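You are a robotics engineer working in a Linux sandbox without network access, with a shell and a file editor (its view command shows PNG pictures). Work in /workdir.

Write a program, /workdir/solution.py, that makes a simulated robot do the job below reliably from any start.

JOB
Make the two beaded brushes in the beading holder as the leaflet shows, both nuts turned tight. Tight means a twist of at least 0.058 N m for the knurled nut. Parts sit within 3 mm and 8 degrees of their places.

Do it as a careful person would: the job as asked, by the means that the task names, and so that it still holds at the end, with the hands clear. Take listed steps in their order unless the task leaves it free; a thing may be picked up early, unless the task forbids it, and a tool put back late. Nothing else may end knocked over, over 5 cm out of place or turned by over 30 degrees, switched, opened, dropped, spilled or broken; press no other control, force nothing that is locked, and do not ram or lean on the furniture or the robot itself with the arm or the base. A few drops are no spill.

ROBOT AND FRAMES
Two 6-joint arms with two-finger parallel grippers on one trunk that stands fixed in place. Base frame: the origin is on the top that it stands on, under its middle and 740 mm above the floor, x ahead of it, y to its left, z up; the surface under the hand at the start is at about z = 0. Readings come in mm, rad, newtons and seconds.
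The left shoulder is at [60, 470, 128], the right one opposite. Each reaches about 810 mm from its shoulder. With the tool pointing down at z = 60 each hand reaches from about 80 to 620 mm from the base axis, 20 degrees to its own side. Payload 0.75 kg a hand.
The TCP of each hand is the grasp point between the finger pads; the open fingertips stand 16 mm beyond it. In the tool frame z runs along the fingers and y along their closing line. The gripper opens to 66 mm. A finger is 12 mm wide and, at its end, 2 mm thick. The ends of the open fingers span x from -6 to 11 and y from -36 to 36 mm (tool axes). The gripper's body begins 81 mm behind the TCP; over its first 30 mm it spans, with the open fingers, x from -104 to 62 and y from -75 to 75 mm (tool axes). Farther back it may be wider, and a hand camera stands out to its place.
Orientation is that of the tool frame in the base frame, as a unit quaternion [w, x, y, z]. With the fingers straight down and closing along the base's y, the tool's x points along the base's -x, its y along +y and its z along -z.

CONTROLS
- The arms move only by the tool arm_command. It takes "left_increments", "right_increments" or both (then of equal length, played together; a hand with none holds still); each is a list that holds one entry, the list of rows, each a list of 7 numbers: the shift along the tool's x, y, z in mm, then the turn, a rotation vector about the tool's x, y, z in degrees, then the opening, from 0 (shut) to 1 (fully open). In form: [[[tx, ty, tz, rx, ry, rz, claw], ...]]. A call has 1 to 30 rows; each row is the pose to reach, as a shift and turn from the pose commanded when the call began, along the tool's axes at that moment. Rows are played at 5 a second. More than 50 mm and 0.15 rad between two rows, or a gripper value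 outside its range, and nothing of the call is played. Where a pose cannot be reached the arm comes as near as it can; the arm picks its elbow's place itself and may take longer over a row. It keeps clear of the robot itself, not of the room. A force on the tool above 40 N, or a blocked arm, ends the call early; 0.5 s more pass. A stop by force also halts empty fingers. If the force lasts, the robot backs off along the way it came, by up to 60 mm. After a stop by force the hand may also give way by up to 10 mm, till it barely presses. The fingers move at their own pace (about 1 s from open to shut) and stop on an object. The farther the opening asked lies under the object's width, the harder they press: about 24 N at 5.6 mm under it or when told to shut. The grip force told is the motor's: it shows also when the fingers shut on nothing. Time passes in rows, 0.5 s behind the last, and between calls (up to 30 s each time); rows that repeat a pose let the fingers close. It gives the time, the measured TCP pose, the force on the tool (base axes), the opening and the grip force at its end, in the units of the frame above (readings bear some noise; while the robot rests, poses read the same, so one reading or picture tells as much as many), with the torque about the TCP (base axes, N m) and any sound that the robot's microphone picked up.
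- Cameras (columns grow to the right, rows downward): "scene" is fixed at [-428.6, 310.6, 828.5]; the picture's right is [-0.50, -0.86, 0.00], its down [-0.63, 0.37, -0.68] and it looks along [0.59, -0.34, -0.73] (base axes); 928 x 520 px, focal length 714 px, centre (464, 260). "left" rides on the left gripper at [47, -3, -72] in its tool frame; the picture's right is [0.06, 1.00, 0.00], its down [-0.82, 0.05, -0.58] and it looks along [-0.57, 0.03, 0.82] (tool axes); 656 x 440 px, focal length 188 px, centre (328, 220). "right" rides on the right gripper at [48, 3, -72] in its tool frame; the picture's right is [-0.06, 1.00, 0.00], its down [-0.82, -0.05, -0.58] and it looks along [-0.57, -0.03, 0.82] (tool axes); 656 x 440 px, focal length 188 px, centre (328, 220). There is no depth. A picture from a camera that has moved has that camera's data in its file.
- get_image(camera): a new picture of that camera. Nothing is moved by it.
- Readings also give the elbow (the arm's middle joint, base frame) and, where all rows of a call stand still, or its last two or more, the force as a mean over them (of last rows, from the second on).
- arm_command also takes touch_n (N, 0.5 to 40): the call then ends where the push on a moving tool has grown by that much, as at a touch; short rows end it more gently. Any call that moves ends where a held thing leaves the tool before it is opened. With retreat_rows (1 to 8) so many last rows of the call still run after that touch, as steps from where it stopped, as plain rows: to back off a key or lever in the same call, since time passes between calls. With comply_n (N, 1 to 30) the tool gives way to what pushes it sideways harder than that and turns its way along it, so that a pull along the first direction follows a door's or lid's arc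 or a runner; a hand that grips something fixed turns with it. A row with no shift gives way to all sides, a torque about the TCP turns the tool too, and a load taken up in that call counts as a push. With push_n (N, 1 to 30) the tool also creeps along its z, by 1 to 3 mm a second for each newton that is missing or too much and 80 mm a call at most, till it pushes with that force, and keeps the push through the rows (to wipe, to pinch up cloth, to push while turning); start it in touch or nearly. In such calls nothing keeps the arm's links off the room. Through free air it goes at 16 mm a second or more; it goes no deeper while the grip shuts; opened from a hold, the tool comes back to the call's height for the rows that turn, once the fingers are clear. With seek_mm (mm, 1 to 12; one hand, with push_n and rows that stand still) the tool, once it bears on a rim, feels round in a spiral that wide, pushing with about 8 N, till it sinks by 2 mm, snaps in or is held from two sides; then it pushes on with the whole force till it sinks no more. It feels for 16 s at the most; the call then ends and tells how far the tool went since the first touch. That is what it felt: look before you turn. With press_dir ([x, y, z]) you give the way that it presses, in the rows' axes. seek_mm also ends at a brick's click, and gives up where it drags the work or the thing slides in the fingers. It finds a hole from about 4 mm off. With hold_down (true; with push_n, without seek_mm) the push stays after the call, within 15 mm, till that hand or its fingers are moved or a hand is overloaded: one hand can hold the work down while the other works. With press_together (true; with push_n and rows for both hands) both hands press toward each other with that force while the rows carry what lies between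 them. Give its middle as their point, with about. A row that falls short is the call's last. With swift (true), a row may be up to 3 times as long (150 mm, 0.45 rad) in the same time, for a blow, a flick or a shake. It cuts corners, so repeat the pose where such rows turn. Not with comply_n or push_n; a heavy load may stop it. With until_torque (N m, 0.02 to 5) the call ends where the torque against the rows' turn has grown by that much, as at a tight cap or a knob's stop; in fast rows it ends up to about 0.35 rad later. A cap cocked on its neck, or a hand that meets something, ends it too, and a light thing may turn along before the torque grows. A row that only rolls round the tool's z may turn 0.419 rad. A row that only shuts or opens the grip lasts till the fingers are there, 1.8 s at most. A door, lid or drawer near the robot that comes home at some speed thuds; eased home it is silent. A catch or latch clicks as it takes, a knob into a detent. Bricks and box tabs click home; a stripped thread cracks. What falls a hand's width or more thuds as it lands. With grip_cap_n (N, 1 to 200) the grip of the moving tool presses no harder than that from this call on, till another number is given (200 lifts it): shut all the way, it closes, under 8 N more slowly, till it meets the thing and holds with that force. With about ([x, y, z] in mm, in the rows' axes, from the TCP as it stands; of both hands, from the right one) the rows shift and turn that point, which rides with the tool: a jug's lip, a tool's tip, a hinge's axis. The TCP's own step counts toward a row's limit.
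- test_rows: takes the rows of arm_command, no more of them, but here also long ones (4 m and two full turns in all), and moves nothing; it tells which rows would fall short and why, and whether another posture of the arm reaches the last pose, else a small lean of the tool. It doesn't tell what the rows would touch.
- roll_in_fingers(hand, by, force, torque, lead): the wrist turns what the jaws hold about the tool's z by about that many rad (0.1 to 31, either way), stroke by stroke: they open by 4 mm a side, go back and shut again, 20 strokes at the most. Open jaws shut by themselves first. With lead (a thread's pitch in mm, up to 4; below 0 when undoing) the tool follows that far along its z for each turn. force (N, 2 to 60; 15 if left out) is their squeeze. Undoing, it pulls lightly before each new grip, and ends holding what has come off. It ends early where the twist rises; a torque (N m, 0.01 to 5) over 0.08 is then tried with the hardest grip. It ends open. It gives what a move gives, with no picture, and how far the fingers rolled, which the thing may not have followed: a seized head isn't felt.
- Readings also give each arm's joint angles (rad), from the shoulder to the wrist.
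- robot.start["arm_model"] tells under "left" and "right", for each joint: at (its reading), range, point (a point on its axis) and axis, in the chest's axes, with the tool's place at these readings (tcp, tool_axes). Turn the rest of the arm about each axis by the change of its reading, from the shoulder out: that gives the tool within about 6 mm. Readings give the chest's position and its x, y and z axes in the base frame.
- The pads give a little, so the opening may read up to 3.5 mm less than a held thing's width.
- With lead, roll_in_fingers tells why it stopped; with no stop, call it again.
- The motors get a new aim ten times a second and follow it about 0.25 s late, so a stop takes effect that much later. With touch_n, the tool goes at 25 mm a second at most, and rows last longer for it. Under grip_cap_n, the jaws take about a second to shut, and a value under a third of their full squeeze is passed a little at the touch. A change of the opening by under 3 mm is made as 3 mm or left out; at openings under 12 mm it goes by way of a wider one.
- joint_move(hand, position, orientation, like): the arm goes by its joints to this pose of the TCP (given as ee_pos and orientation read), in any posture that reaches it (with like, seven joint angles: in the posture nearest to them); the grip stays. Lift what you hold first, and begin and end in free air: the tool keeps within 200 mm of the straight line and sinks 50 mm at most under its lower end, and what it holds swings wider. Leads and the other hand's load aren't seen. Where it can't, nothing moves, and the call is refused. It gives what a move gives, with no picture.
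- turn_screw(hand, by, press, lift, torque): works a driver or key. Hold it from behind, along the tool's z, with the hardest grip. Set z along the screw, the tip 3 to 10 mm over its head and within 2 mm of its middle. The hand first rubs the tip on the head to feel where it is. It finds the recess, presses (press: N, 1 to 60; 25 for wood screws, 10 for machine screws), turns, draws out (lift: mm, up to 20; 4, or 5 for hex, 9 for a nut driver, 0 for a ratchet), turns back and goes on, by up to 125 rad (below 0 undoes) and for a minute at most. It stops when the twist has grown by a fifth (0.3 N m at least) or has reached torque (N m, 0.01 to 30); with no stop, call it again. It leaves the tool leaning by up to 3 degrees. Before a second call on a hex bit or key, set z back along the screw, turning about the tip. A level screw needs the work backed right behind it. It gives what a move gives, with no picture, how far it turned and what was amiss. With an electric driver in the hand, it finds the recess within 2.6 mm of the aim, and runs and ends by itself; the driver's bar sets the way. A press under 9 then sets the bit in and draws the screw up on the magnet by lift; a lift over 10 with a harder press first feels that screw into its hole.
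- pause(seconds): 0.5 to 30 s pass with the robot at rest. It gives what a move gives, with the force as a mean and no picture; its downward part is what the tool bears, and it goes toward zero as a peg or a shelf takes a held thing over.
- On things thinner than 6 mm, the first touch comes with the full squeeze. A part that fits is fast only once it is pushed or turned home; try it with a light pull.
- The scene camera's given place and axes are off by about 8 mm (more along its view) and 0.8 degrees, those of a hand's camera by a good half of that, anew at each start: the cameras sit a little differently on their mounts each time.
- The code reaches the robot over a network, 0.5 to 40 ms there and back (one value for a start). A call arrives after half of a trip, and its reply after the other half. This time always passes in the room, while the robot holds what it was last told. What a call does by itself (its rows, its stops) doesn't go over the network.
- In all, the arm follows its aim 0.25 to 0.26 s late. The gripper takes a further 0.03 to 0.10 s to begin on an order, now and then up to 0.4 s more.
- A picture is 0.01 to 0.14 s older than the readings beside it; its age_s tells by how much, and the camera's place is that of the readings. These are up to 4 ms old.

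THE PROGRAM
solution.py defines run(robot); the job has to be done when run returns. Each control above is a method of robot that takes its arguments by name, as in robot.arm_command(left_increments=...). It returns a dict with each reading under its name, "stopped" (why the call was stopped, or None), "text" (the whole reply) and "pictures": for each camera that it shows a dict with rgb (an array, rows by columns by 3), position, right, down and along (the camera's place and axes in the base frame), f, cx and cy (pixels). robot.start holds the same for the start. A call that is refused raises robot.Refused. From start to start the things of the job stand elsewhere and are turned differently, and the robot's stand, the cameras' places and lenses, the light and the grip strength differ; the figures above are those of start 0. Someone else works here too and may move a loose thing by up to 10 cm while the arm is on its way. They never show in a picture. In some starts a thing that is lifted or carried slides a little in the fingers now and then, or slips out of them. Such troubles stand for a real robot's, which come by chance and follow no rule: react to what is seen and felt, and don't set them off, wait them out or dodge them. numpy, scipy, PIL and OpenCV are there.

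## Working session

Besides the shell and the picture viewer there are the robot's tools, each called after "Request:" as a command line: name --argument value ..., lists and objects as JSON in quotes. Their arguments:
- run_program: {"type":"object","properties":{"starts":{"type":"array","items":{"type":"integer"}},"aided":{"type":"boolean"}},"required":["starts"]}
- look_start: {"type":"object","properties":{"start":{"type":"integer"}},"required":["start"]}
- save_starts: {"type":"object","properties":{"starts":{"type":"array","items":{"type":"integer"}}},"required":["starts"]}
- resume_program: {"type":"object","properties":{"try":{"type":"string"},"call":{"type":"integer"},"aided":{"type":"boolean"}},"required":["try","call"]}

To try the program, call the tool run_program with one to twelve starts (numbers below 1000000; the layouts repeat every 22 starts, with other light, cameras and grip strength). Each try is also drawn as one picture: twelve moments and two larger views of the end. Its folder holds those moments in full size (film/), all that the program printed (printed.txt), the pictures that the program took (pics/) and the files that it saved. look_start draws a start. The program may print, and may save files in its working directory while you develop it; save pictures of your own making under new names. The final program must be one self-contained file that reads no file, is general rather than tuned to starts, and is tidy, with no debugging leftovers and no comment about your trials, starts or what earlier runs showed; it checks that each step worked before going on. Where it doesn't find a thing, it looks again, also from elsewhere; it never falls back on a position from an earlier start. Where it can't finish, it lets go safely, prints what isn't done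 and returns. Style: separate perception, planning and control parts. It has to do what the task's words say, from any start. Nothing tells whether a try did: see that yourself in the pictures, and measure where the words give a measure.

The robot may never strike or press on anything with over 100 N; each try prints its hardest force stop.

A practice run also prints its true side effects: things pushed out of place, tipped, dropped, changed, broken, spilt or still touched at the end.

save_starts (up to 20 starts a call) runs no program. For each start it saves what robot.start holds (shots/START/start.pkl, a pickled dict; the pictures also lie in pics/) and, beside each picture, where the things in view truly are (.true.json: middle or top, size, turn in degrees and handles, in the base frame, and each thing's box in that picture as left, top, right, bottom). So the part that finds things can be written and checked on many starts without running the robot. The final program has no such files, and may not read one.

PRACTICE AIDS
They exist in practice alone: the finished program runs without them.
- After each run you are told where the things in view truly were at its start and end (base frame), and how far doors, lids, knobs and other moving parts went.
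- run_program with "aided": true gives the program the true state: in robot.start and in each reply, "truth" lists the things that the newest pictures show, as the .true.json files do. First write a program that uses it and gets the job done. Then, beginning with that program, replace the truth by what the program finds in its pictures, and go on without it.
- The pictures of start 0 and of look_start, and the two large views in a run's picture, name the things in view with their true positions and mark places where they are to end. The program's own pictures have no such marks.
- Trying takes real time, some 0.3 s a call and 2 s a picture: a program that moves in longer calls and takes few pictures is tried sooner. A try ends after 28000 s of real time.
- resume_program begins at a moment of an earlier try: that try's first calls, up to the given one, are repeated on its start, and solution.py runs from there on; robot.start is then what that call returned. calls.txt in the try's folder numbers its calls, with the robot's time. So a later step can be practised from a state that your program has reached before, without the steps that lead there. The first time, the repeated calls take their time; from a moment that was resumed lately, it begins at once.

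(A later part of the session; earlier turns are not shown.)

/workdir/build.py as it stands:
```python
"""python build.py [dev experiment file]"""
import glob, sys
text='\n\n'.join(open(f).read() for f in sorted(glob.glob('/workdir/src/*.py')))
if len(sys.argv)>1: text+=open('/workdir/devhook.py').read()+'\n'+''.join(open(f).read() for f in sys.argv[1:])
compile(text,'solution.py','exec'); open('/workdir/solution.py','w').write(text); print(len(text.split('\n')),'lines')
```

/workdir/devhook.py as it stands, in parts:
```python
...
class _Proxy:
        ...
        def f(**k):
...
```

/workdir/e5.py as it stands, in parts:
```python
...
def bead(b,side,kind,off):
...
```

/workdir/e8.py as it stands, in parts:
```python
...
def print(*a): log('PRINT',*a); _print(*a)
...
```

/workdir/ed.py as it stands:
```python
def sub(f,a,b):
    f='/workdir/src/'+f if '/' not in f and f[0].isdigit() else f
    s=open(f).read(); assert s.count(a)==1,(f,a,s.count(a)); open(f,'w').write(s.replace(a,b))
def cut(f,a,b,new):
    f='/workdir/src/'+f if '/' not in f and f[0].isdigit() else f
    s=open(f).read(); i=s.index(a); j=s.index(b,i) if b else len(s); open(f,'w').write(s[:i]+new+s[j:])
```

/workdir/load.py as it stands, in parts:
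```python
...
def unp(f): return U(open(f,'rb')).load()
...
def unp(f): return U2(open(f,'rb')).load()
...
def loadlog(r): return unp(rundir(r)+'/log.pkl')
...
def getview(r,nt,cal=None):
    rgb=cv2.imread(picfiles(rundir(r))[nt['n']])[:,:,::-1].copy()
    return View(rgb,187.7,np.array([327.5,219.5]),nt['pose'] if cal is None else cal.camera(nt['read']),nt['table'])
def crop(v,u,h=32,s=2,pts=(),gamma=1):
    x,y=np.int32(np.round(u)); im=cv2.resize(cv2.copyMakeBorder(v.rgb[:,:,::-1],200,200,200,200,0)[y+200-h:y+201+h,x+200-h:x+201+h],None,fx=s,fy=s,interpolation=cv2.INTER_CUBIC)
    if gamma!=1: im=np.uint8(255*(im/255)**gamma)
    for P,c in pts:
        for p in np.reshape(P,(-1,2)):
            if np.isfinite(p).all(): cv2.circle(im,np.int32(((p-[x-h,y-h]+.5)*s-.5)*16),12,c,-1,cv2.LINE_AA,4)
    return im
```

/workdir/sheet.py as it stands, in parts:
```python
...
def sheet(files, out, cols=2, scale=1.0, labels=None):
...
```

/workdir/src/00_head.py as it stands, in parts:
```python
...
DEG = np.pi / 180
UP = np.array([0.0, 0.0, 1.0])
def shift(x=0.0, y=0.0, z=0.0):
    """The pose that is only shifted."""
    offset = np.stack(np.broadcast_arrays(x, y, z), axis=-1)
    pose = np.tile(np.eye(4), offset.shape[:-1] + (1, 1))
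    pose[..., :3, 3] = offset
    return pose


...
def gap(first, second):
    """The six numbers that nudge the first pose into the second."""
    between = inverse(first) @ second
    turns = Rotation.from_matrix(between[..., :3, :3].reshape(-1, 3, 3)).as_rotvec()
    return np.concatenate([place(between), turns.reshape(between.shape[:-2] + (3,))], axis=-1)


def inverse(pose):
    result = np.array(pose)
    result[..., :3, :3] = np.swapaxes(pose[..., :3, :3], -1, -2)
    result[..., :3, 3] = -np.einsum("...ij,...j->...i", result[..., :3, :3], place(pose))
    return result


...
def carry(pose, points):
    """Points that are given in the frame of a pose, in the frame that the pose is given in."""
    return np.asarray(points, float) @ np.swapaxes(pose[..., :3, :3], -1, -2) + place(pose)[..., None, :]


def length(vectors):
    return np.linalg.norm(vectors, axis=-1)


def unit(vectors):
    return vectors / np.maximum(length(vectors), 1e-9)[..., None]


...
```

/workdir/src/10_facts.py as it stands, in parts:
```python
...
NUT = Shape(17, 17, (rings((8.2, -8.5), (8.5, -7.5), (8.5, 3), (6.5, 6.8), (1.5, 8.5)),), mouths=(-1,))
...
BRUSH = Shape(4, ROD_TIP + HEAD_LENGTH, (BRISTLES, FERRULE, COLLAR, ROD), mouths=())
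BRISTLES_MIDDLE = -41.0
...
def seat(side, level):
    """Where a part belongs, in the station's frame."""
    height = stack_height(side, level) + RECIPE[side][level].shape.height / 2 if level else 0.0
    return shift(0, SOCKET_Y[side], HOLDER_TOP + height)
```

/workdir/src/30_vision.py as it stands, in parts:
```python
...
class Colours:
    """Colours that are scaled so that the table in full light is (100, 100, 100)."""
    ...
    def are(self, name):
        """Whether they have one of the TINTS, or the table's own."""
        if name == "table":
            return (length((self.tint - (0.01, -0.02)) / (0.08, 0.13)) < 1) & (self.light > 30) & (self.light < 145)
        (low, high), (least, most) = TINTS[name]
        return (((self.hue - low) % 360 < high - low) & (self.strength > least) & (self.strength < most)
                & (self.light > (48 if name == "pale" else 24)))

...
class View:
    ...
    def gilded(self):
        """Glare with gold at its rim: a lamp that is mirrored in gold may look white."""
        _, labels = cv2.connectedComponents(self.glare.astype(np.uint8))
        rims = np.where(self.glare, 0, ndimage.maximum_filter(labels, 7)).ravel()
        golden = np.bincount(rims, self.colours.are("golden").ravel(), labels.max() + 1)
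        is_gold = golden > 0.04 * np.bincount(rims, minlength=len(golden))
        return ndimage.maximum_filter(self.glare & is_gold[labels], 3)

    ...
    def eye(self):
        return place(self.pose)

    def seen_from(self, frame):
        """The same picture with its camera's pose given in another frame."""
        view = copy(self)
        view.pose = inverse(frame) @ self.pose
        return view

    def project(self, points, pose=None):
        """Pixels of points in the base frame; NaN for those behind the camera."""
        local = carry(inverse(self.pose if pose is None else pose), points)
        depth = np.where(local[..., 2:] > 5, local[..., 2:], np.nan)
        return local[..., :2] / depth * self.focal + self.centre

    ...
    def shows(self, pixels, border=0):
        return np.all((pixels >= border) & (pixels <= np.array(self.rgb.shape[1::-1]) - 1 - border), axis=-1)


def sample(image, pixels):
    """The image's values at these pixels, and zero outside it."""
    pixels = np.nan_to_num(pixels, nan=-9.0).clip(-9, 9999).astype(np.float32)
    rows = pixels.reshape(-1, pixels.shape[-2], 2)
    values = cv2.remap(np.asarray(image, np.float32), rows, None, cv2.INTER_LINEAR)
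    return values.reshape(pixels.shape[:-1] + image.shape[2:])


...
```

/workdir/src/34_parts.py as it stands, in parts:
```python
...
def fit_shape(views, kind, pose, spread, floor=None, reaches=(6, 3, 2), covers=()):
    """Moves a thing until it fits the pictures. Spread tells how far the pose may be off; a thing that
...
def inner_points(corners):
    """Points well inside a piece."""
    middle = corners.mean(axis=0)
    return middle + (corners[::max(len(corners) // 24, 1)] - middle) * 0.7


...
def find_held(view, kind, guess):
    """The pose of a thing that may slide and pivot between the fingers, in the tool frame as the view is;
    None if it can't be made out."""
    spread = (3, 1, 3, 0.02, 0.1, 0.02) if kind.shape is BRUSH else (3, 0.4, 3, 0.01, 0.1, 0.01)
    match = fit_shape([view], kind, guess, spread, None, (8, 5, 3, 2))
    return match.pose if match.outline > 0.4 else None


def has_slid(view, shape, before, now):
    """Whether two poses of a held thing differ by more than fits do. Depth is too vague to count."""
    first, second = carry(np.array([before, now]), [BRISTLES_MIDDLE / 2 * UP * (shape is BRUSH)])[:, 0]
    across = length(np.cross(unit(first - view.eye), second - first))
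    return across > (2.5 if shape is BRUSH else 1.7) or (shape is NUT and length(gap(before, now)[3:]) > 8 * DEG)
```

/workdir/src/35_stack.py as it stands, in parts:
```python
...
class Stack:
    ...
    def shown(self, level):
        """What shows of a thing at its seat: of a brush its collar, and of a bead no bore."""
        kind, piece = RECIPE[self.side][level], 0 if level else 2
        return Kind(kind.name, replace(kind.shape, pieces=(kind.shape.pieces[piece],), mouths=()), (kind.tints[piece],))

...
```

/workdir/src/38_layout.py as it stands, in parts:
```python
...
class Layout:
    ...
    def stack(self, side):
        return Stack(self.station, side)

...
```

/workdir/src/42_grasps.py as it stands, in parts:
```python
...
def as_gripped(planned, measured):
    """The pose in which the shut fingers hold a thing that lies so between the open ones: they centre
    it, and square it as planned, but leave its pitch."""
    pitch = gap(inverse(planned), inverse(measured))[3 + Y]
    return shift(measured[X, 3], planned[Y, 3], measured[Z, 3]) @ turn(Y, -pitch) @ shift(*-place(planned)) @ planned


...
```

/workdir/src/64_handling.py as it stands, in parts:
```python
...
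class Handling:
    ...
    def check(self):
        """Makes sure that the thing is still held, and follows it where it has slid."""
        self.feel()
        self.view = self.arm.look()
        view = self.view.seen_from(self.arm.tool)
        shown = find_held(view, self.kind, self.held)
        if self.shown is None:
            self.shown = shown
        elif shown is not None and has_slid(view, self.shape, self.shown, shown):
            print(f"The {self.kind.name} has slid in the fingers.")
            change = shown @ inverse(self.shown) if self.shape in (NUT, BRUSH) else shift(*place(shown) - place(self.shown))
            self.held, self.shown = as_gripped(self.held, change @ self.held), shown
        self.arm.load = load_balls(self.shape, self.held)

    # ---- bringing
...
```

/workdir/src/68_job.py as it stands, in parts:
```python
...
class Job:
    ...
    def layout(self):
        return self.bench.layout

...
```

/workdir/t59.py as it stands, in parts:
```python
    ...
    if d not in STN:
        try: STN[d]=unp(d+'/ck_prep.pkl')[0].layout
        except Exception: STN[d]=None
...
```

View /workdir/v/a.png

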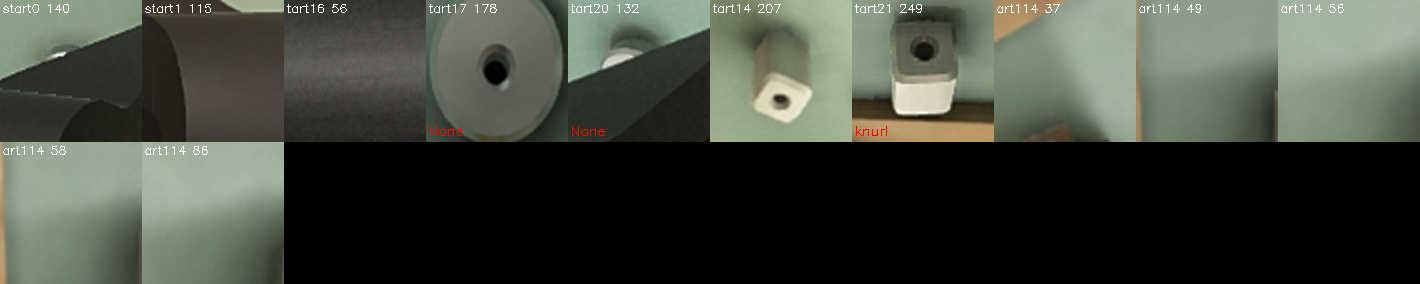

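```bash
cd /workdir && python - <<'E'
from ed import *
sub('30_vision.py','golden > 0.04 *','golden > 0.07 *')
E
cat > t61.py <<'E'
from load import *
import collections
R=collections.defaultdict(list); ims=[]
for d in sorted(glob.glob('runs/02[4-7]_*')):
    try: calls,notes=loadlog(d); job,_=unp(d+'/ck_prep.pkl')
    except Exception: continue
    V={n['n']:n for n in notes if n['kind']=='view'}
    for n in notes:
        if n['kind']=='mounted':
            v=getview(d,V[max(k for k in V if k<=n['n'])]); s=job.layout.stack(n['side']); k=s.shown(n['level'])
            P=v.project(carry(fit_shape([v],k,s.seat(n['level']),(1,1,1,.003,.003,.2)).pose,inner_points(k.shape.corners)))
            c=Colours(sample(v.colour,P))
            if not v.shows(P).all(): continue
            x=1-np.mean(c.are('golden')|c.backdrop|c.black) if k.tint=='pale' else np.mean(c.are(k.tint)|((sample(v.glare,P)>.5)&(k.tint=='golden')))
            R[k.name].append(round(float(x),2))
            if x<(.8 if k.tint=='pale' else .55): im=crop(v,P.mean(0),45,2,[(P,(0,255,0))]); cv2.putText(im,f'{d[-6:]} {n["n"]} {x:.2f}',(2,12),0,.45,(255,255,255)); ims.append(im)
for k,r in R.items(): print(k,len(r),sorted(r)[:8])
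sheet(ims[:28],'v/a.png',7)
E
python t61.py; grep "PRINT" -B9 -A3 runs/027_start114/log.txt | grep -v TEXT | cut -c1-170 | head -16;  grep "PRINT Trouble" -B9 -A12 runs/027_start117/log.txt | cut -c1-190; grep -h "has slid" -B3 -A2 runs/027_start11[256]/log.txt | cut -c1-150
```

```text
pink blush brush 22 [1.0, 1.0, 1.0, 1.0, 1.0, 1.0, 1.0, 1.0]
brown contour brush 22 [0.93, 0.93, 0.93, 0.93, 0.96, 0.96, 0.96, 0.96]
pink round bead 21 [0.77, 0.88, 0.88, 0.88, 0.88, 0.88, 0.88, 0.88]
teal cube bead 21 [0.58, 0.62, 0.75, 0.79, 0.79, 0.83, 0.88, 1.0]
gold disc bead 21 [0.86, 0.86, 0.86, 0.86, 0.89, 0.96, 0.96, 1.0]
yellow barrel bead 20 [0.88, 0.88, 0.88, 0.92, 0.96, 0.96, 0.96, 1.0]
white cube bead 20 [1.0, 1.0, 1.0, 1.0, 1.0, 1.0, 1.0, 1.0]
silver disc bead 23 [0.0, 0.0, 0.04, 0.18, 1.0, 1.0, 1.0, 1.0]
purple barrel bead 19 [0.8, 0.84, 0.84, 0.88, 0.88, 0.88, 0.88, 0.88]
blue round bead 19 [0.81, 0.85, 0.85, 0.85, 0.85, 0.85, 0.85, 0.88]
knurled nut 76 [0.89, 0.89, 0.93, 0.93, 0.93, 0.93, 0.96, 0.96]
[323 478s] CHECKPOINT left5 call 323
[329 494s] inspect knurled nut [ 299. -232.    9.] -> knurled nut [ 299.3 -232.4    8.5] q 1.15 no truth
[329 494s] == knurled nut right cost 0 left take [ 299.3 -232.4   18.5] yaw 75 slant 0 put [166.6  -8.4 154.5] yaw 105 slant 0
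[332 501s] again knurled nut [ 299.3 -232.2    8.5] o 0.80 b 1.00 no truth [ 0.   0.2  0.  -0.  -0.  -0. ]
[336 505s] grip 0.0 15.8
[337 505s] held [-2.9  0.  -0.6  0.   3.2  0. ] w 15.8 blind: no truth
[339 506s] held [ 0.   0.  -0.   0.2 -0.  -0. ] w 15.8 blind: no truth
[342 514s] held [ 0.2 -0.   0.1 -0.1  0.2  0. ] w 15.8 blind: no truth
[342 514s] offset [-0.8 -0.  -0. ]
[343 515s] PRINT Trouble with the knurled nut: the knurled nut doesn't go in as it is held.
[346 519s] held [-0.1 -0.2  0.5 -0.  -1.5  0. ] w 15.8 blind: no truth
[355 538s] inspect knurled nut [  39. -128.    9.] -> knurled nut [  39.3 -127.8    8.8] q 1.00 no truth
[355 538s] == knurled nut right cost 0 left take [  39.3 -127.8   18.8] yaw -120 slant 0 put [166.6  -8.4 154.5] yaw -135 slant 0
--
[726 1115s] along False []
[732 1132s] cube 2 skew -14.9 []
[287 512s] CHECKPOINT right3 call 287
[293 525s] inspect silver disc bead [ 444. -330.   12.] -> None
[298 538s] inspect silver disc bead [351. -88.  12.] -> None
[306 558s] inspect white cube bead [104.  95.   8.] -> silver disc bead [103.3  92.9  11.2] q 0.80 no truth
[306 558s] == silver disc bead left cost 48 None take [102.1  95.2  26. ] yaw 17 slant 20 put [ 53.9 154.5  16.9] yaw 30 slant 22
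[308 561s] again silver disc bead [106.6  93.3   6.9] o 0.70 b 1.00 no truth [ 0.3 -0.2 -5.4 -1.   0.8 -0.4]
[312 565s] grip 0.0 22.5
[313 565s] held [ 1.1  0.  -5.4 -0.   0.8 -0. ] w 22.5 blind: no truth
[315 566s] held [-0.3 -0.   0.6 -0.   0.1 -0. ] w 22.5 blind: no truth
[315 566s] PRINT Trouble with the silver disc bead: the silver disc bead lies badly in the fingers.
[318 569s] held None w 22.5 blind: no truth
[324 576s] inspect silver disc bead [ 46. 150.   9.] -> silver disc bead [ 46.4 153.3   5. ] q 0.80 no truth
[324 576s] == silver disc bead right cost 9 right take [ 46.4 151.5  19.9] yaw 90 slant 22 put [167.7 -92.7 127.9] yaw 76 slant 22
[328 586s] again silver disc bead [ 46.3 155.7   5. ] o 0.45 b 1.00 no truth [-0.1  2.4  0.  -0.   0.   0. ]
[334 591s] grip 0.0 22.8
[335 591s] held [-0.3  0.   1.5 -0.2  3.4  0.1] w 22.8 blind: no truth
[337 592s] held [-1.7 -0.   2.1 -0.1  2.9  0.1] w 22.8 blind: no truth
[339 596s] held [ 1.3  0.4 -2.7  0.   4.5 -0. ] w 22.8 blind: no truth
[339 596s] offset [ 0.5 -1.4  0.1]
[343 601s] PROBE silver disc bead True [-2.1  0.9  9.8] 3.2
[347 605s] mounted right 3 True no truth
[347 605s] CHECKPOINT left4 call 347
[104 164s] held [ 0.3 -0.5 -1.4 -0.1 -1.  -0.7] w 2.5 blind: no truth
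[106 165s] held [ 0.5 -0.5 -1.9  0.3  0.7 -0.5] w 2.5 blind: no truth
[109 174s] held [ 3.1  0.1 -3.2  1.2 -2.7 -0.5] w 2.8 blind: no truth
[109 174s] PRINT The brown contour brush has slid in the fingers.
[112 179s] PROBE brown contour brush True [ 0.   0.1 23.5] 3.4
[116 184s] mounted right 0 False no truth
--
[59 94s] grip 0.0 2.5
[60 94s] held [-2.3  0.5 -2.2 -0.2 -1.9 -0.5] w 2.5 blind: no truth
[62 96s] held [-0.7 -0.2  0.9  0.2 -0.3 -0.4] w 2.5 blind: no truth
[62 96s] PRINT The pink blush brush has slid in the fingers.
[65 105s] held None w 2.5 blind: no truth
[67 109s] PROBE pink blush brush True [ 1.2 -0.2 21.9] 2.5
--
[220 315s] held [-6.2 -0.6  6.5 -0.2 12.2  0. ] w 22.8 blind: no truth
[222 317s] held [-6.3 -0.6  7.2 -0.2 12.5  0. ] w 22.8 blind: no truth
[224 320s] held [ 1.6  0.  -2.6  0.   3.3  0. ] w 22.8 blind: no truth
[224 320s] PRINT The silver disc bead has slid in the fingers.
[224 320s] offset [ 1.3 -1.3  0. ]
[229 326s] PROBE silver disc bead True [ 0.4 -0.3  9.1] 3.4
```

View /workdir/v/a.png

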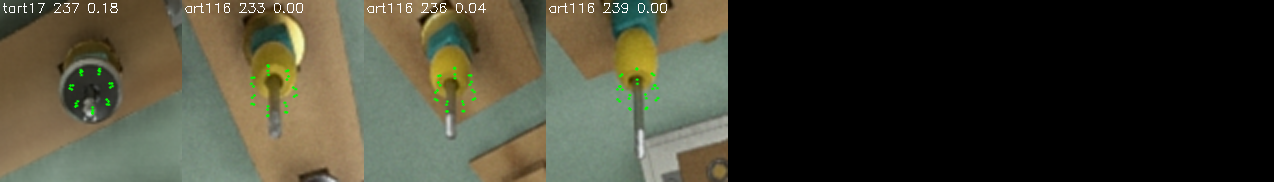

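```bash
cd /workdir && python - <<'E'
from ed import *
cut('34_parts.py','def has_slid',None,'''def slide_between(view, shape, before, now):
    """The move of a held thing from one fit to another; None if fits differ that much anyway. Depth is
    vague and counts for little, and so does the turn of a bead."""
    first, second = carry(np.array([before, now]), [BRISTLES_MIDDLE / 2 * UP * (shape is BRUSH)])[:, 0]
    ray, turned = unit(first - view.eye), np.eye(4)
    depth = (second - first) @ ray
    across = second - first - depth * ray
    if shape in (NUT, BRUSH):
        turned[:3, :3] = (now @ inverse(before))[:3, :3]
    if length(across) > (2.5 if shape is BRUSH else 1.7) or (shape is NUT and length(gap(before, now)[3:]) > 8 * DEG):
        return shift(*first + across + np.clip(depth / 2, -2.5, 2.5) * ray) @ turned @ shift(*-first)
    return None
''')
cut('64_handling.py','        if self.shown is None:\n','        self.arm.load = load_balls','''        if self.shown is None:
            self.shown = shown
        elif shown is not None:
            slide = slide_between(view, self.shape, self.shown, shown)
            if slide is not None:
                print(f"The {self.kind.name} seems to have slid in the fingers.")
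                self.held, self.shown = as_gripped(self.held, slide @ self.held), shown
''')
E
cat > t62.py <<'E'
from load import *
import collections
R=collections.defaultdict(list)
for d in sorted(glob.glob('runs/02[4-7]_*')):
    try: calls,notes=loadlog(d)
    except Exception: continue
    V={n['n']:n for n in notes if n['kind']=='view'}; ref=None
    for n in notes:
        if n['kind']=='again': ref=None
        if n['kind']=='held' and (len(sys.argv)<2 or sys.argv[1] in n['thing'].name):
            v=getview(d,V[n['n']]).seen_from(n['tool']); k=n['thing']; p=find_held(v,k,n['guess'])
            if p is None: R[k.name].append((np.nan,)*4); continue
            mid=[BRISTLES_MIDDLE/2*UP*(k.shape is BRUSH)]; f=lambda q: carry(q,mid)[0]
            ray=unit(f(n['guess'])-v.eye); e=f(p)-f(n['guess']); ref=p if ref is None else ref; e2=f(p)-f(ref)
            R[k.name].append((e@ray,length(np.cross(e,ray)),e2@ray,length(np.cross(e2,ray))))
            if R[k.name][-1][3]>(2.5 if k.shape is BRUSH else 1.7): print(d,n['n'],k.name,np.round(R[k.name][-1],1))
for k,r in R.items(): r=np.abs(r); print(k,len(r),np.isnan(r[:,0]).sum(),np.nanpercentile(r,50,axis=0),np.nanpercentile(r,95,axis=0),np.nanmax(r,axis=0))
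E
python t62.py
```

```text
runs/027_start112 109 brown contour brush [-2.4  2.6 -1.4  2.5]
runs/027_start115 62 pink blush brush [1.1 0.2 1.8 3.7]
pink blush brush 66 14 [1.82 0.49 0.17 0.09] [3.56 1.91 3.42 0.94] [4.39 3.85 6.48 3.68]
brown contour brush 66 5 [0.76 0.44 0.38 0.16] [2.43 1.14 3.42 1.05] [5.34 2.56 6.35 2.54]
pink round bead 66 1 [0.99 0.22 0.13 0.07] [2.1  0.93 1.13 0.23] [4.26 1.32 2.91 0.33]
teal cube bead 87 5 [1.96 0.31 0.22 0.09] [4.06 1.22 1.71 0.49] [5.38 3.1  3.96 1.34]
gold disc bead 63 0 [0.9  0.2  0.2  0.09] [2.03 0.86 1.88 0.25] [2.55 1.19 2.29 0.36]
yellow barrel bead 68 3 [1.38 0.26 0.4  0.15] [3.33 1.13 3.1  0.46] [5.06 2.13 4.87 1.51]
white cube bead 81 1 [1.   0.33 0.27 0.09] [3.11 1.28 2.95 0.69] [5.73 2.48 5.21 1.16]
silver disc bead 63 2 [1.56 0.35 0.42 0.09] [7.61 0.99 8.32 0.76] [ 7.95  1.47 10.3   0.98]
purple barrel bead 60 0 [1.01 0.23 0.3  0.11] [2.58 0.88 2.49 0.34] [3.61 1.28 3.23 1.38]
blue round bead 61 0 [0.64 0.26 0.47 0.08] [3.19 1.22 2.28 0.29] [4.1  1.27 4.58 0.49]
knurled nut 155 0 [1.28 0.23 0.36 0.11] [3.21 1.18 2.3  0.45] [4.3  2.86 5.52 0.85]
```

```bash
cd /workdir && grep -n "has_slid" *.py src/*.py | head; python build.py e8.py
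```

```text
solution.py:1063:def has_slid(view, shape, before, now):
solution.py:2462:        elif shown is not None and has_slid(view, self.shape, self.shown, shown):
3085 lines
```

Request:
run_program --starts '[118,119,120,121,122,123,124,125,126,127,128,129]' --aided false

```text
start 118: the program ran to its end; ended at 1194 s after 821 calls; force stops 0; side effects: none; picture: runs/032_start118/film.png
truly, at the start (base frame, mm): pink blush brush middle [172.0, -247.0, 26.0], turned -90.0 degrees; pink round bead middle [41.0, 100.0, 9.0], turned -83.0 degrees; gold disc bead middle [55.0, 310.0, 5.0], turned 70.0 degrees; white cube bead middle [258.0, 166.0, 8.0], turned -152.0 degrees; purple barrel bead middle [301.0, 32.0, 10.0], turned -79.0 degrees; brown contour brush middle [172.0, -323.0, 26.0], turned -90.0 degrees; teal cube bead middle [91.0, 25.0, 8.0], turned -138.0 degrees; yellow barrel bead middle [90.0, -127.0, 10.0], turned -104.0 degrees; silver disc bead middle [253.0, -39.0, 5.0], turned 56.0 degrees; blue round bead middle [297.0, 390.0, 9.0], turned -33.0 degrees; knurled nut middle [370.0, -459.0, 9.0], turned -95.0 degrees; knurled nut middle [237.0, -412.0, 9.0], turned -94.0 degrees; leaflet middle [452.0, -147.0, 133.0], turned -95.0 degrees; green cube bead middle [194.0, 171.0, 16.0], turned -90.0 degrees; red round bead middle [136.0, 225.0, 17.0], turned -90.0 degrees
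truly, at the end (base frame, mm): pink blush brush middle [165.0, -8.0, 76.0], turned 91.0 degrees; pink round bead middle [165.0, -8.0, 81.0], turned -72.0 degrees; gold disc bead middle [165.0, -8.0, 95.0], turned 63.0 degrees; white cube bead middle [165.0, -8.0, 108.0], turned 178.0 degrees; purple barrel bead middle [165.0, -8.0, 126.0], turned -80.0 degrees; brown contour brush middle [165.0, -91.0, 76.0], turned -90.0 degrees; teal cube bead middle [165.0, -91.0, 80.0], turned -90.0 degrees; yellow barrel bead middle [165.0, -91.0, 98.0], turned -128.0 degrees; silver disc bead middle [165.0, -91.0, 113.0], turned 70.0 degrees; blue round bead middle [165.0, -91.0, 127.0], turned -126.0 degrees; knurled nut middle [165.0, -8.0, 144.0], turned -33.0 degrees; knurled nut middle [165.0, -91.0, 144.0], turned 110.0 degrees; red round bead middle [136.0, 225.0, 17.0], turned -90.0 degrees; green cube bead middle [194.0, 171.0, 16.0], turned -90.0 degrees; leaflet middle [452.0, -147.0, 133.0], turned -95.0 degrees; notebook middle [625.0, -620.0, 7.0], turned -95.0 degrees
Trouble with the teal cube bead: the fingers have missed the teal cube bead.
Trouble with the teal cube bead: the teal cube bead lies badly in the fingers.
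Trouble with the purple barrel bead: the purple barrel bead isn't where it was.
Both brushes are made.
calls 821 clock 1194 real 1237

start 119: the program ran to its end; ended at 957 s after 605 calls; force stops 0; side effects: none; picture: runs/032_start119/film.png
truly, at the start (base frame, mm): pink blush brush middle [172.0, -247.0, 26.0], turned -90.0 degrees; pink round bead middle [255.0, -55.0, 9.0], turned -168.0 degrees; gold disc bead middle [321.0, 228.0, 5.0], turned -117.0 degrees; white cube bead middle [305.0, 169.0, 8.0], turned 85.0 degrees; purple barrel bead middle [353.0, 109.0, 10.0], turned -103.0 degrees; brown contour brush middle [172.0, -323.0, 26.0], turned -90.0 degrees; teal cube bead middle [232.0, 16.0, 8.0], turned 73.0 degrees; yellow barrel bead middle [-10.0, 92.0, 10.0], turned -1.0 degrees; silver disc bead middle [243.0, -101.0, 5.0], turned 172.0 degrees; blue round bead middle [354.0, 299.0, 9.0], turned 28.0 degrees; knurled nut middle [2.0, -201.0, 9.0], turned 137.0 degrees; knurled nut middle [183.0, -439.0, 9.0], turned -62.0 degrees; leaflet middle [436.0, -133.0, 133.0], turned -87.0 degrees; green cube bead middle [194.0, 171.0, 16.0], turned -90.0 degrees; red round bead middle [136.0, 225.0, 17.0], turned -90.0 degrees
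truly, at the end (base frame, mm): pink blush brush middle [165.0, -7.0, 76.0], turned 92.0 degrees; pink round bead middle [165.0, -8.0, 81.0], turned -154.0 degrees; gold disc bead middle [165.0, -8.0, 95.0], turned -144.0 degrees; white cube bead middle [165.0, -8.0, 108.0], turned 89.0 degrees; purple barrel bead middle [165.0, -8.0, 126.0], turned -137.0 degrees; brown contour brush middle [165.0, -91.0, 76.0], turned -89.0 degrees; teal cube bead middle [165.0, -92.0, 80.0], turned 90.0 degrees; yellow barrel bead middle [165.0, -92.0, 98.0], turned -34.0 degrees; silver disc bead middle [165.0, -92.0, 113.0], turned 152.0 degrees; blue round bead middle [166.0, -92.0, 127.0], turned -37.0 degrees; knurled nut middle [165.0, -91.0, 144.0], turned -130.0 degrees; knurled nut middle [165.0, -7.0, 144.0], turned 135.0 degrees; red round bead middle [136.0, 225.0, 17.0], turned -90.0 degrees; green cube bead middle [194.0, 171.0, 16.0], turned -90.0 degrees; leaflet middle [436.0, -133.0, 133.0], turned -87.0 degrees; notebook middle [625.0, -620.0, 7.0], turned -95.0 degrees
Both brushes are made.
calls 605 clock 957 real 960

start 120: the program ran to its end; ended at 985 s after 627 calls; force stops 0; side effects: none; picture: runs/032_start120/film.png
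truly, at the start (base frame, mm): pink blush brush middle [172.0, -247.0, 26.0], turned -90.0 degrees; pink round bead middle [325.0, 356.0, 9.0], turned 38.0 degrees; gold disc bead middle [280.0, 286.0, 5.0], turned -176.0 degrees; white cube bead middle [293.0, -66.0, 8.0], turned -74.0 degrees; purple barrel bead middle [-28.0, 135.0, 10.0], turned 82.0 degrees; brown contour brush middle [172.0, -323.0, 26.0], turned -90.0 degrees; teal cube bead middle [281.0, 170.0, 8.0], turned 168.0 degrees; yellow barrel bead middle [202.0, -182.0, 10.0], turned -80.0 degrees; silver disc bead middle [79.0, -5.0, 5.0], turned -153.0 degrees; blue round bead middle [209.0, 425.0, 9.0], turned -111.0 degrees; knurled nut middle [-13.0, -321.0, 9.0], turned -126.0 degrees; knurled nut middle [282.0, -184.0, 9.0], turned 154.0 degrees; leaflet middle [439.0, -135.0, 133.0], turned -90.0 degrees; green cube bead middle [194.0, 171.0, 16.0], turned -90.0 degrees; red round bead middle [136.0, 225.0, 17.0], turned -90.0 degrees
truly, at the end (base frame, mm): pink blush brush middle [165.0, -8.0, 76.0], turned 89.0 degrees; pink round bead middle [165.0, -8.0, 81.0], turned -23.0 degrees; gold disc bead middle [165.0, -8.0, 95.0], turned 134.0 degrees; white cube bead middle [165.0, -8.0, 108.0], turned -86.0 degrees; purple barrel bead middle [165.0, -7.0, 126.0], turned 103.0 degrees; brown contour brush middle [165.0, -92.0, 76.0], turned -93.0 degrees; teal cube bead middle [165.0, -93.0, 80.0], turned -176.0 degrees; yellow barrel bead middle [165.0, -92.0, 98.0], turned -64.0 degrees; silver disc bead middle [164.0, -92.0, 113.0], turned 177.0 degrees; blue round bead middle [164.0, -92.0, 127.0], turned -61.0 degrees; knurled nut middle [165.0, -8.0, 144.0], turned -60.0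 degrees; knurled nut middle [165.0, -92.0, 144.0], turned -165.0 degrees; red round bead middle [136.0, 225.0, 17.0], turned -90.0 degrees; green cube bead middle [194.0, 171.0, 16.0], turned -90.0 degrees; leaflet middle [439.0, -135.0, 133.0], turned -90.0 degrees; notebook middle [625.0, -620.0, 7.0], turned -95.0 degrees
Both brushes are made.
calls 627 clock 985 real 1006

start 121: the program ran to its end; ended at 1065 s after 711 calls; force stops 0; side effects: none; picture: runs/032_start121/film.png
truly, at the start (base frame, mm): pink blush brush middle [172.0, -247.0, 26.0], turned -90.0 degrees; pink round bead middle [57.0, 276.0, 9.0], turned -106.0 degrees; gold disc bead middle [80.0, 92.0, 5.0], turned -140.0 degrees; white cube bead middle [378.0, 207.0, 8.0], turned 65.0 degrees; purple barrel bead middle [312.0, -70.0, 10.0], turned 27.0 degrees; brown contour brush middle [172.0, -323.0, 26.0], turned -90.0 degrees; teal cube bead middle [335.0, 62.0, 8.0], turned 2.0 degrees; yellow barrel bead middle [289.0, 41.0, 10.0], turned 178.0 degrees; silver disc bead middle [397.0, 311.0, 5.0], turned 102.0 degrees; blue round bead middle [99.0, 2.0, 9.0], turned 97.0 degrees; knurled nut middle [37.0, -70.0, 9.0], turned -6.0 degrees; knurled nut middle [-38.0, -348.0, 9.0], turned 2.0 degrees; leaflet middle [462.0, -50.0, 133.0], turned -92.0 degrees; green cube bead middle [194.0, 171.0, 16.0], turned -90.0 degrees; red round bead middle [136.0, 225.0, 17.0], turned -90.0 degrees
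truly, at the end (base frame, mm): pink blush brush middle [164.0, -8.0, 76.0], turned 92.0 degrees; pink round bead middle [164.0, -8.0, 81.0], turned -96.0 degrees; gold disc bead middle [164.0, -8.0, 95.0], turned -129.0 degrees; white cube bead middle [165.0, -9.0, 108.0], turned -1.0 degrees; purple barrel bead middle [165.0, -8.0, 126.0], turned 61.0 degrees; brown contour brush middle [165.0, -92.0, 76.0], turned -89.0 degrees; teal cube bead middle [165.0, -92.0, 80.0], turned 1.0 degrees; silver disc bead middle [165.0, -92.0, 113.0], turned 42.0 degrees; blue round bead middle [165.0, -92.0, 127.0], turned 81.0 degrees; knurled nut middle [165.0, -92.0, 144.0], turned -90.0 degrees; knurled nut middle [164.0, -8.0, 144.0], turned 3.0 degrees; red round bead middle [136.0, 225.0, 17.0], turned -90.0 degrees; green cube bead middle [194.0, 171.0, 16.0], turned -90.0 degrees; notebook middle [625.0, -620.0, 7.0], turned -95.0 degrees
Trouble with the blue round bead: the way down isn't free.
The white cube bead seems to have slid in the fingers.
Trouble with the knurled nut: the way down isn't free.
Trouble with the knurled nut: the way down isn't free.
Both brushes are made.
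calls 711 clock 1065 real 1052

start 122: the program ran to its end; ended at 989 s after 623 calls; force stops 0; side effects: none; picture: runs/032_start122/film.png
truly, at the start (base frame, mm): pink blush brush middle [172.0, -247.0, 26.0], turned -90.0 degrees; pink round bead middle [243.0, -60.0, 9.0], turned -63.0 degrees; gold disc bead middle [285.0, 380.0, 5.0], turned -151.0 degrees; white cube bead middle [24.0, 212.0, 8.0], turned -102.0 degrees; purple barrel bead middle [210.0, 131.0, 18.0], turned 71.0 degrees; brown contour brush middle [172.0, -323.0, 26.0], turned -90.0 degrees; teal cube bead middle [264.0, 262.0, 8.0], turned -143.0 degrees; yellow barrel bead middle [143.0, 127.0, 18.0], turned -7.0 degrees; silver disc bead middle [248.0, 30.0, 5.0], turned -124.0 degrees; blue round bead middle [333.0, 348.0, 9.0], turned 179.0 degrees; knurled nut middle [-18.0, -192.0, 9.0], turned 90.0 degrees; knurled nut middle [262.0, -127.0, 9.0], turned -24.0 degrees; notebook middle [625.0, -620.0, 7.0], turned -95.0 degrees; red round bead middle [136.0, 225.0, 17.0], turned -90.0 degrees; green cube bead middle [194.0, 171.0, 16.0], turned -90.0 degrees; leaflet middle [439.0, 64.0, 133.0], turned -83.0 degrees
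truly, at the end (base frame, mm): pink blush brush middle [165.0, -8.0, 76.0], turned 90.0 degrees; pink round bead middle [165.0, -8.0, 81.0], turned -50.0 degrees; gold disc bead middle [165.0, -8.0, 95.0], turned 143.0 degrees; white cube bead middle [166.0, -8.0, 108.0], turned -89.0 degrees; purple barrel bead middle [165.0, -8.0, 126.0], turned 52.0 degrees; brown contour brush middle [165.0, -92.0, 76.0], turned -93.0 degrees; teal cube bead middle [166.0, -92.0, 80.0], turned 92.0 degrees; silver disc bead middle [166.0, -92.0, 113.0], turned -110.0 degrees; blue round bead middle [166.0, -92.0, 127.0], turned 121.0 degrees; knurled nut middle [165.0, -92.0, 144.0], turned 155.0 degrees; knurled nut middle [165.0, -8.0, 144.0], turned -144.0 degrees; red round bead middle [136.0, 225.0, 17.0], turned -90.0 degrees; green cube bead middle [194.0, 171.0, 16.0], turned -90.0 degrees; notebook middle [625.0, -620.0, 7.0], turned -95.0 degrees; leaflet middle [439.0, 64.0, 133.0], turned -83.0 degrees
Both brushes are made.
calls 623 clock 989 real 1000

start 123: the program ran to its end; ended at 1132 s after 699 calls; force stops 0; side effects: none; picture: runs/032_start123/film.png
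truly, at the start (base frame, mm): pink blush brush middle [172.0, -147.0, 26.0], turned -90.0 degrees; pink round bead middle [35.0, 176.0, 9.0], turned -66.0 degrees; gold disc bead middle [225.0, 160.0, 5.0], turned -165.0 degrees; white cube bead middle [233.0, -18.0, 8.0], turned -3.0 degrees; purple barrel bead middle [240.0, 306.0, 10.0], turned 75.0 degrees; brown contour brush middle [172.0, -223.0, 26.0], turned -90.0 degrees; teal cube bead middle [398.0, 448.0, 8.0], turned 26.0 degrees; yellow barrel bead middle [67.0, 297.0, 10.0], turned 75.0 degrees; silver disc bead middle [153.0, 383.0, 13.0], turned -157.0 degrees; blue round bead middle [281.0, 414.0, 9.0], turned 148.0 degrees; knurled nut middle [24.0, -334.0, 9.0], turned 99.0 degrees; knurled nut middle [208.0, -398.0, 9.0], turned -108.0 degrees; green cube bead middle [194.0, 271.0, 16.0], turned -90.0 degrees; notebook middle [625.0, -520.0, 7.0], turned -95.0 degrees; red round bead middle [136.0, 325.0, 17.0], turned -90.0 degrees; leaflet middle [416.0, -58.0, 133.0], turned -74.0 degrees
truly, at the end (base frame, mm): pink blush brush middle [166.0, 92.0, 76.0], turned 91.0 degrees; pink round bead middle [166.0, 92.0, 81.0], turned -45.0 degrees; gold disc bead middle [166.0, 93.0, 95.0], turned -176.0 degrees; white cube bead middle [166.0, 93.0, 108.0], turned -3.0 degrees; purple barrel bead middle [166.0, 93.0, 126.0], turned 26.0 degrees; brown contour brush middle [166.0, 8.0, 76.0], turned 92.0 degrees; teal cube bead middle [165.0, 8.0, 80.0], turned -90.0 degrees; yellow barrel bead middle [165.0, 8.0, 98.0], turned 90.0 degrees; silver disc bead middle [165.0, 8.0, 113.0], turned -124.0 degrees; blue round bead middle [165.0, 8.0, 127.0], turned 83.0 degrees; knurled nut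 middle [166.0, 92.0, 144.0], turned -44.0 degrees; knurled nut middle [166.0, 8.0, 144.0], turned -100.0 degrees; red round bead middle [136.0, 325.0, 17.0], turned -90.0 degrees; green cube bead middle [194.0, 271.0, 16.0], turned -90.0 degrees; notebook middle [625.0, -520.0, 7.0], turned -95.0 degrees; leaflet middle [416.0, -58.0, 133.0], turned -74.0 degrees
Trouble with the knurled nut: the way down isn't free.
Trouble with the knurled nut: the way down isn't free.
The knurled nut seems to have slid in the fingers.
Trouble with the knurled nut: the nut doesn't catch the thread.
Both brushes are made.
calls 699 clock 1132 real 1163

start 124: the program ran to its end; ended at 1078 s after 667 calls; force stops 0; side effects: none; picture: runs/032_start124/film.png
truly, at the start (base frame, mm): pink blush brush middle [128.0, 147.0, 26.0], turned 90.0 degrees; pink round bead middle [327.0, -393.0, 9.0], turned 120.0 degrees; gold disc bead middle [42.0, -73.0, 5.0], turned -105.0 degrees; white cube bead middle [3.0, -193.0, 8.0], turned -47.0 degrees; purple barrel bead middle [338.0, -252.0, 10.0], turned 93.0 degrees; brown contour brush middle [128.0, 223.0, 26.0], turned 90.0 degrees; teal cube bead middle [264.0, -166.0, 8.0], turned -6.0 degrees; yellow barrel bead middle [88.0, 3.0, 10.0], turned -20.0 degrees; silver disc bead middle [285.0, 18.0, 5.0], turned -94.0 degrees; blue round bead middle [43.0, -234.0, 9.0], turned 66.0 degrees; knurled nut middle [129.0, 357.0, 9.0], turned 163.0 degrees; knurled nut middle [11.0, 156.0, 9.0], turned 114.0 degrees; red round bead middle [164.0, -325.0, 17.0], turned 90.0 degrees; green cube bead middle [106.0, -271.0, 16.0], turned 90.0 degrees
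truly, at the end (base frame, mm): pink blush brush middle [135.0, -92.0, 76.0], turned 91.0 degrees; pink round bead middle [135.0, -92.0, 81.0], turned -174.0 degrees; gold disc bead middle [135.0, -92.0, 95.0], turned -122.0 degrees; white cube bead middle [135.0, -92.0, 108.0], turned -92.0 degrees; purple barrel bead middle [135.0, -92.0, 126.0], turned 133.0 degrees; brown contour brush middle [135.0, -8.0, 76.0], turned 89.0 degrees; teal cube bead middle [135.0, -8.0, 80.0], turned 1.0 degrees; silver disc bead middle [135.0, -8.0, 113.0], turned -75.0 degrees; blue round bead middle [135.0, -8.0, 127.0], turned 60.0 degrees; knurled nut middle [135.0, -8.0, 144.0], turned 154.0 degrees; knurled nut middle [135.0, -92.0, 144.0], turned -34.0 degrees; red round bead middle [164.0, -325.0, 17.0], turned 90.0 degrees; green cube bead middle [106.0, -271.0, 16.0], turned 90.0 degrees
Both brushes are made.
calls 667 clock 1078 real 1071

start 125: the program ran to its end; ended at 972 s after 636 calls; force stops 0; side effects: none; picture: runs/032_start125/film.png
truly, at the start (base frame, mm): pink blush brush middle [172.0, -247.0, 26.0], turned -90.0 degrees; pink round bead middle [144.0, 309.0, 17.0], turned 123.0 degrees; gold disc bead middle [34.0, 169.0, 5.0], turned 98.0 degrees; white cube bead middle [391.0, 173.0, 8.0], turned 64.0 degrees; purple barrel bead middle [259.0, -41.0, 10.0], turned 120.0 degrees; brown contour brush middle [172.0, -323.0, 26.0], turned -90.0 degrees; teal cube bead middle [323.0, 284.0, 8.0], turned -20.0 degrees; yellow barrel bead middle [68.0, 311.0, 10.0], turned 134.0 degrees; silver disc bead middle [317.0, 412.0, 5.0], turned 139.0 degrees; blue round bead middle [227.0, 50.0, 9.0], turned 117.0 degrees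; knurled nut middle [-28.0, -343.0, 9.0], turned -128.0 degrees; knurled nut middle [245.0, -167.0, 9.0], turned -35.0 degrees; leaflet middle [450.0, -108.0, 133.0], turned -99.0 degrees; green cube bead middle [194.0, 171.0, 16.0], turned -90.0 degrees; red round bead middle [136.0, 225.0, 17.0], turned -90.0 degrees
truly, at the end (base frame, mm): pink blush brush middle [165.0, -9.0, 76.0], turned 90.0 degrees; gold disc bead middle [165.0, -9.0, 95.0], turned 110.0 degrees; white cube bead middle [165.0, -9.0, 108.0], turned -4.0 degrees; purple barrel bead middle [165.0, -8.0, 126.0], turned 140.0 degrees; brown contour brush middle [165.0, -92.0, 76.0], turned -88.0 degrees; teal cube bead middle [166.0, -92.0, 80.0], turned -1.0 degrees; silver disc bead middle [165.0, -92.0, 113.0], turned 38.0 degrees; blue round bead middle [165.0, -92.0, 127.0], turned 108.0 degrees; knurled nut middle [165.0, -9.0, 144.0], turned -26.0 degrees; knurled nut middle [165.0, -92.0, 144.0], turned 0.0 degrees; red round bead middle [136.0, 225.0, 17.0], turned -90.0 degrees; green cube bead middle [194.0, 171.0, 16.0], turned -90.0 degrees; leaflet middle [450.0, -108.0, 133.0], turned -99.0 degrees; notebook middle [625.0, -620.0, 7.0], turned -95.0 degrees
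Trouble with the knurled nut: the way down isn't free.
Trouble with the knurled nut: the way down isn't free.
Both brushes are made.
calls 636 clock 972 real 970

start 126: the program ran to its end; ended at 800 s after 514 calls; force stops 0; side effects: none; picture: runs/032_start126/film.png
truly, at the start (base frame, mm): pink blush brush middle [172.0, -247.0, 26.0], turned -90.0 degrees; pink round bead middle [163.0, 122.0, 17.0], turned 1.0 degrees; gold disc bead middle [47.0, 173.0, 5.0], turned 56.0 degrees; white cube bead middle [151.0, 281.0, 16.0], turned 28.0 degrees; purple barrel bead middle [21.0, 76.0, 10.0], turned -106.0 degrees; brown contour brush middle [172.0, -323.0, 26.0], turned -90.0 degrees; teal cube bead middle [22.0, 228.0, 8.0], turned 71.0 degrees; silver disc bead middle [243.0, -163.0, 5.0], turned 21.0 degrees; blue round bead middle [317.0, 129.0, 9.0], turned 111.0 degrees; knurled nut middle [320.0, -74.0, 9.0], turned -35.0 degrees; knurled nut middle [256.0, -95.0, 9.0], turned 58.0 degrees; notebook middle [625.0, -620.0, 7.0], turned -95.0 degrees; green cube bead middle [194.0, 171.0, 16.0], turned -90.0 degrees; red round bead middle [136.0, 225.0, 17.0], turned -90.0 degrees
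truly, at the end (base frame, mm): pink blush brush middle [165.0, -8.0, 76.0], turned 86.0 degrees; pink round bead middle [165.0, -8.0, 81.0], turned -3.0 degrees; gold disc bead middle [165.0, -8.0, 95.0], turned 66.0 degrees; white cube bead middle [165.0, -8.0, 108.0], turned 0.0 degrees; purple barrel bead middle [165.0, -8.0, 126.0], turned -94.0 degrees; brown contour brush middle [165.0, -93.0, 76.0], turned -89.0 degrees; teal cube bead middle [165.0, -93.0, 80.0], turned 180.0 degrees; silver disc bead middle [165.0, -93.0, 113.0], turned 39.0 degrees; blue round bead middle [165.0, -93.0, 127.0], turned 82.0 degrees; knurled nut middle [165.0, -8.0, 144.0], turned -127.0 degrees; knurled nut middle [165.0, -93.0, 144.0], turned -139.0 degrees; red round bead middle [136.0, 225.0, 17.0], turned -90.0 degrees; green cube bead middle [194.0, 171.0, 16.0], turned -90.0 degrees; notebook middle [625.0, -620.0, 7.0], turned -95.0 degrees
Both brushes are made.
calls 514 clock 800 real 816

start 127: the program ran to its end; ended at 1042 s after 674 calls; force stops 0; side effects: none; picture: runs/032_start127/film.png
truly, at the start (base frame, mm): pink blush brush middle [172.0, -197.0, 26.0], turned -90.0 degrees; pink round bead middle [25.0, 335.0, 9.0], turned 148.0 degrees; gold disc bead middle [356.0, 384.0, 5.0], turned -70.0 degrees; white cube bead middle [229.0, 21.0, 8.0], turned 153.0 degrees; purple barrel bead middle [178.0, 168.0, 18.0], turned 90.0 degrees; brown contour brush middle [172.0, -273.0, 26.0], turned -90.0 degrees; teal cube bead middle [57.0, 272.0, 8.0], turned -2.0 degrees; yellow barrel bead middle [336.0, 199.0, 10.0], turned -84.0 degrees; silver disc bead middle [378.0, 198.0, 5.0], turned 176.0 degrees; blue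 round bead middle [179.0, 342.0, 17.0], turned -12.0 degrees; knurled nut middle [150.0, -354.0, 9.0], turned 61.0 degrees; knurled nut middle [55.0, -181.0, 9.0], turned -82.0 degrees; notebook middle [625.0, -570.0, 7.0], turned -95.0 degrees; green cube bead middle [194.0, 221.0, 16.0], turned -90.0 degrees; red round bead middle [136.0, 275.0, 17.0], turned -90.0 degrees; leaflet middle [470.0, -73.0, 133.0], turned -97.0 degrees
truly, at the end (base frame, mm): pink blush brush middle [165.0, 42.0, 76.0], turned 89.0 degrees; pink round bead middle [165.0, 42.0, 81.0], turned -126.0 degrees; gold disc bead middle [165.0, 42.0, 95.0], turned -137.0 degrees; white cube bead middle [165.0, 42.0, 108.0], turned 179.0 degrees; purple barrel bead middle [165.0, 42.0, 126.0], turned 83.0 degrees; brown contour brush middle [165.0, -42.0, 76.0], turned 90.0 degrees; teal cube bead middle [165.0, -42.0, 80.0], turned 5.0 degrees; yellow barrel bead middle [165.0, -42.0, 98.0], turned -138.0 degrees; silver disc bead middle [165.0, -42.0, 113.0], turned 112.0 degrees; blue round bead middle [165.0, -42.0, 127.0], turned 177.0 degrees; knurled nut middle [165.0, -42.0, 144.0], turned -134.0 degrees; knurled nut middle [165.0, 42.0, 144.0], turned 35.0 degrees; red round bead middle [136.0, 275.0, 17.0], turned -90.0 degrees; green cube bead middle [194.0, 221.0, 16.0], turned -90.0 degrees; notebook middle [625.0, -570.0, 7.0], turned -95.0 degrees; leaflet middle [470.0, -73.0, 133.0], turned -97.0 degrees
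Trouble with the knurled nut: the way down isn't free.
Both brushes are made.
calls 674 clock 1042 real 1069

start 128: the program ran to its end; ended at 995 s after 660 calls; force stops 0; side effects: none; picture: runs/032_start128/film.png
truly, at the start (base frame, mm): pink blush brush middle [172.0, -147.0, 26.0], turned -90.0 degrees; pink round bead middle [231.0, 42.0, 9.0], turned 163.0 degrees; gold disc bead middle [332.0, 335.0, 5.0], turned 80.0 degrees; white cube bead middle [97.0, -21.0, 8.0], turned -37.0 degrees; purple barrel bead middle [6.0, 318.0, 10.0], turned -55.0 degrees; brown contour brush middle [172.0, -223.0, 26.0], turned -90.0 degrees; teal cube bead middle [291.0, 486.0, 8.0], turned 155.0 degrees; yellow barrel bead middle [-1.0, 242.0, 10.0], turned -30.0 degrees; silver disc bead middle [40.0, 104.0, 5.0], turned -42.0 degrees; blue round bead middle [159.0, 378.0, 17.0], turned -70.0 degrees; knurled nut middle [22.0, -78.0, 9.0], turned -10.0 degrees; knurled nut middle [243.0, -7.0, 9.0], turned -50.0 degrees; notebook middle [625.0, -520.0, 7.0], turned -95.0 degrees; green cube bead middle [194.0, 271.0, 16.0], turned -90.0 degrees; red round bead middle [136.0, 325.0, 17.0], turned -90.0 degrees; leaflet middle [458.0, -56.0, 133.0], turned -82.0 degrees
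truly, at the end (base frame, mm): pink blush brush middle [165.0, 91.0, 76.0], turned 90.0 degrees; pink round bead middle [165.0, 91.0, 81.0], turned 163.0 degrees; gold disc bead middle [165.0, 91.0, 95.0], turned 37.0 degrees; white cube bead middle [165.0, 91.0, 108.0], turned 0.0 degrees; purple barrel bead middle [165.0, 91.0, 126.0], turned 4.0 degrees; brown contour brush middle [165.0, 8.0, 76.0], turned 90.0 degrees; teal cube bead middle [165.0, 7.0, 80.0], turned 91.0 degrees; yellow barrel bead middle [165.0, 7.0, 98.0], turned 1.0 degrees; silver disc bead middle [165.0, 7.0, 113.0], turned -22.0 degrees; blue round bead middle [165.0, 7.0, 127.0], turned -47.0 degrees; knurled nut middle [165.0, 91.0, 144.0], turned 162.0 degrees; knurled nut middle [165.0, 8.0, 144.0], turned 154.0 degrees; red round bead middle [136.0, 325.0, 17.0], turned -90.0 degrees; green cube bead middle [194.0, 271.0, 16.0], turned -90.0 degrees; notebook middle [625.0, -520.0, 7.0], turned -95.0 degrees
Trouble with the white cube bead: the fingers have missed the white cube bead.
Trouble with the purple barrel bead: out of reach.
Both brushes are made.
calls 660 clock 995 real 1025

start 129: the program ran to its end; ended at 985 s after 656 calls; force stops 0; side effects: none; picture: runs/032_start129/film.png
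truly, at the start (base frame, mm): pink blush brush middle [172.0, -147.0, 26.0], turned -90.0 degrees; pink round bead middle [260.0, 111.0, 9.0], turned 175.0 degrees; gold disc bead middle [279.0, 338.0, 5.0], turned 26.0 degrees; white cube bead middle [272.0, 56.0, 8.0], turned 32.0 degrees; purple barrel bead middle [259.0, 215.0, 10.0], turned 28.0 degrees; brown contour brush middle [172.0, -223.0, 26.0], turned -90.0 degrees; teal cube bead middle [47.0, 276.0, 8.0], turned 66.0 degrees; yellow barrel bead middle [126.0, 263.0, 18.0], turned 27.0 degrees; silver disc bead middle [327.0, 194.0, 5.0], turned 2.0 degrees; blue round bead middle [313.0, 258.0, 9.0], turned -39.0 degrees; knurled nut middle [-7.0, -283.0, 9.0], turned 77.0 degrees; knurled nut middle [42.0, -254.0, 9.0], turned 177.0 degrees; notebook middle [625.0, -520.0, 7.0], turned -95.0 degrees; green cube bead middle [194.0, 271.0, 16.0], turned -90.0 degrees; red round bead middle [136.0, 325.0, 17.0], turned -90.0 degrees; leaflet middle [416.0, -61.0, 133.0], turned -88.0 degrees
truly, at the end (base frame, mm): pink blush brush middle [165.0, 92.0, 76.0], turned 91.0 degrees; pink round bead middle [166.0, 92.0, 81.0], turned 152.0 degrees; gold disc bead middle [166.0, 92.0, 95.0], turned -42.0 degrees; white cube bead middle [165.0, 92.0, 108.0], turned -1.0 degrees; purple barrel bead middle [165.0, 91.0, 126.0], turned 16.0 degrees; brown contour brush middle [164.0, 7.0, 76.0], turned 90.0 degrees; teal cube bead middle [165.0, 7.0, 80.0], turned 88.0 degrees; yellow barrel bead middle [164.0, 8.0, 98.0], turned 55.0 degrees; silver disc bead middle [164.0, 7.0, 113.0], turned -25.0 degrees; blue round bead middle [164.0, 7.0, 127.0], turned -61.0 degrees; knurled nut middle [165.0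, 92.0, 144.0], turned -36.0 degrees; knurled nut middle [164.0, 7.0, 144.0], turned -53.0 degrees; red round bead middle [136.0, 325.0, 17.0], turned -90.0 degrees; green cube bead middle [194.0, 271.0, 16.0], turned -90.0 degrees; notebook middle [625.0, -520.0, 7.0], turned -95.0 degrees; leaflet middle [416.0, -61.0, 133.0], turned -88.0 degrees
Both brushes are made.
calls 656 clock 985 real 1004
```

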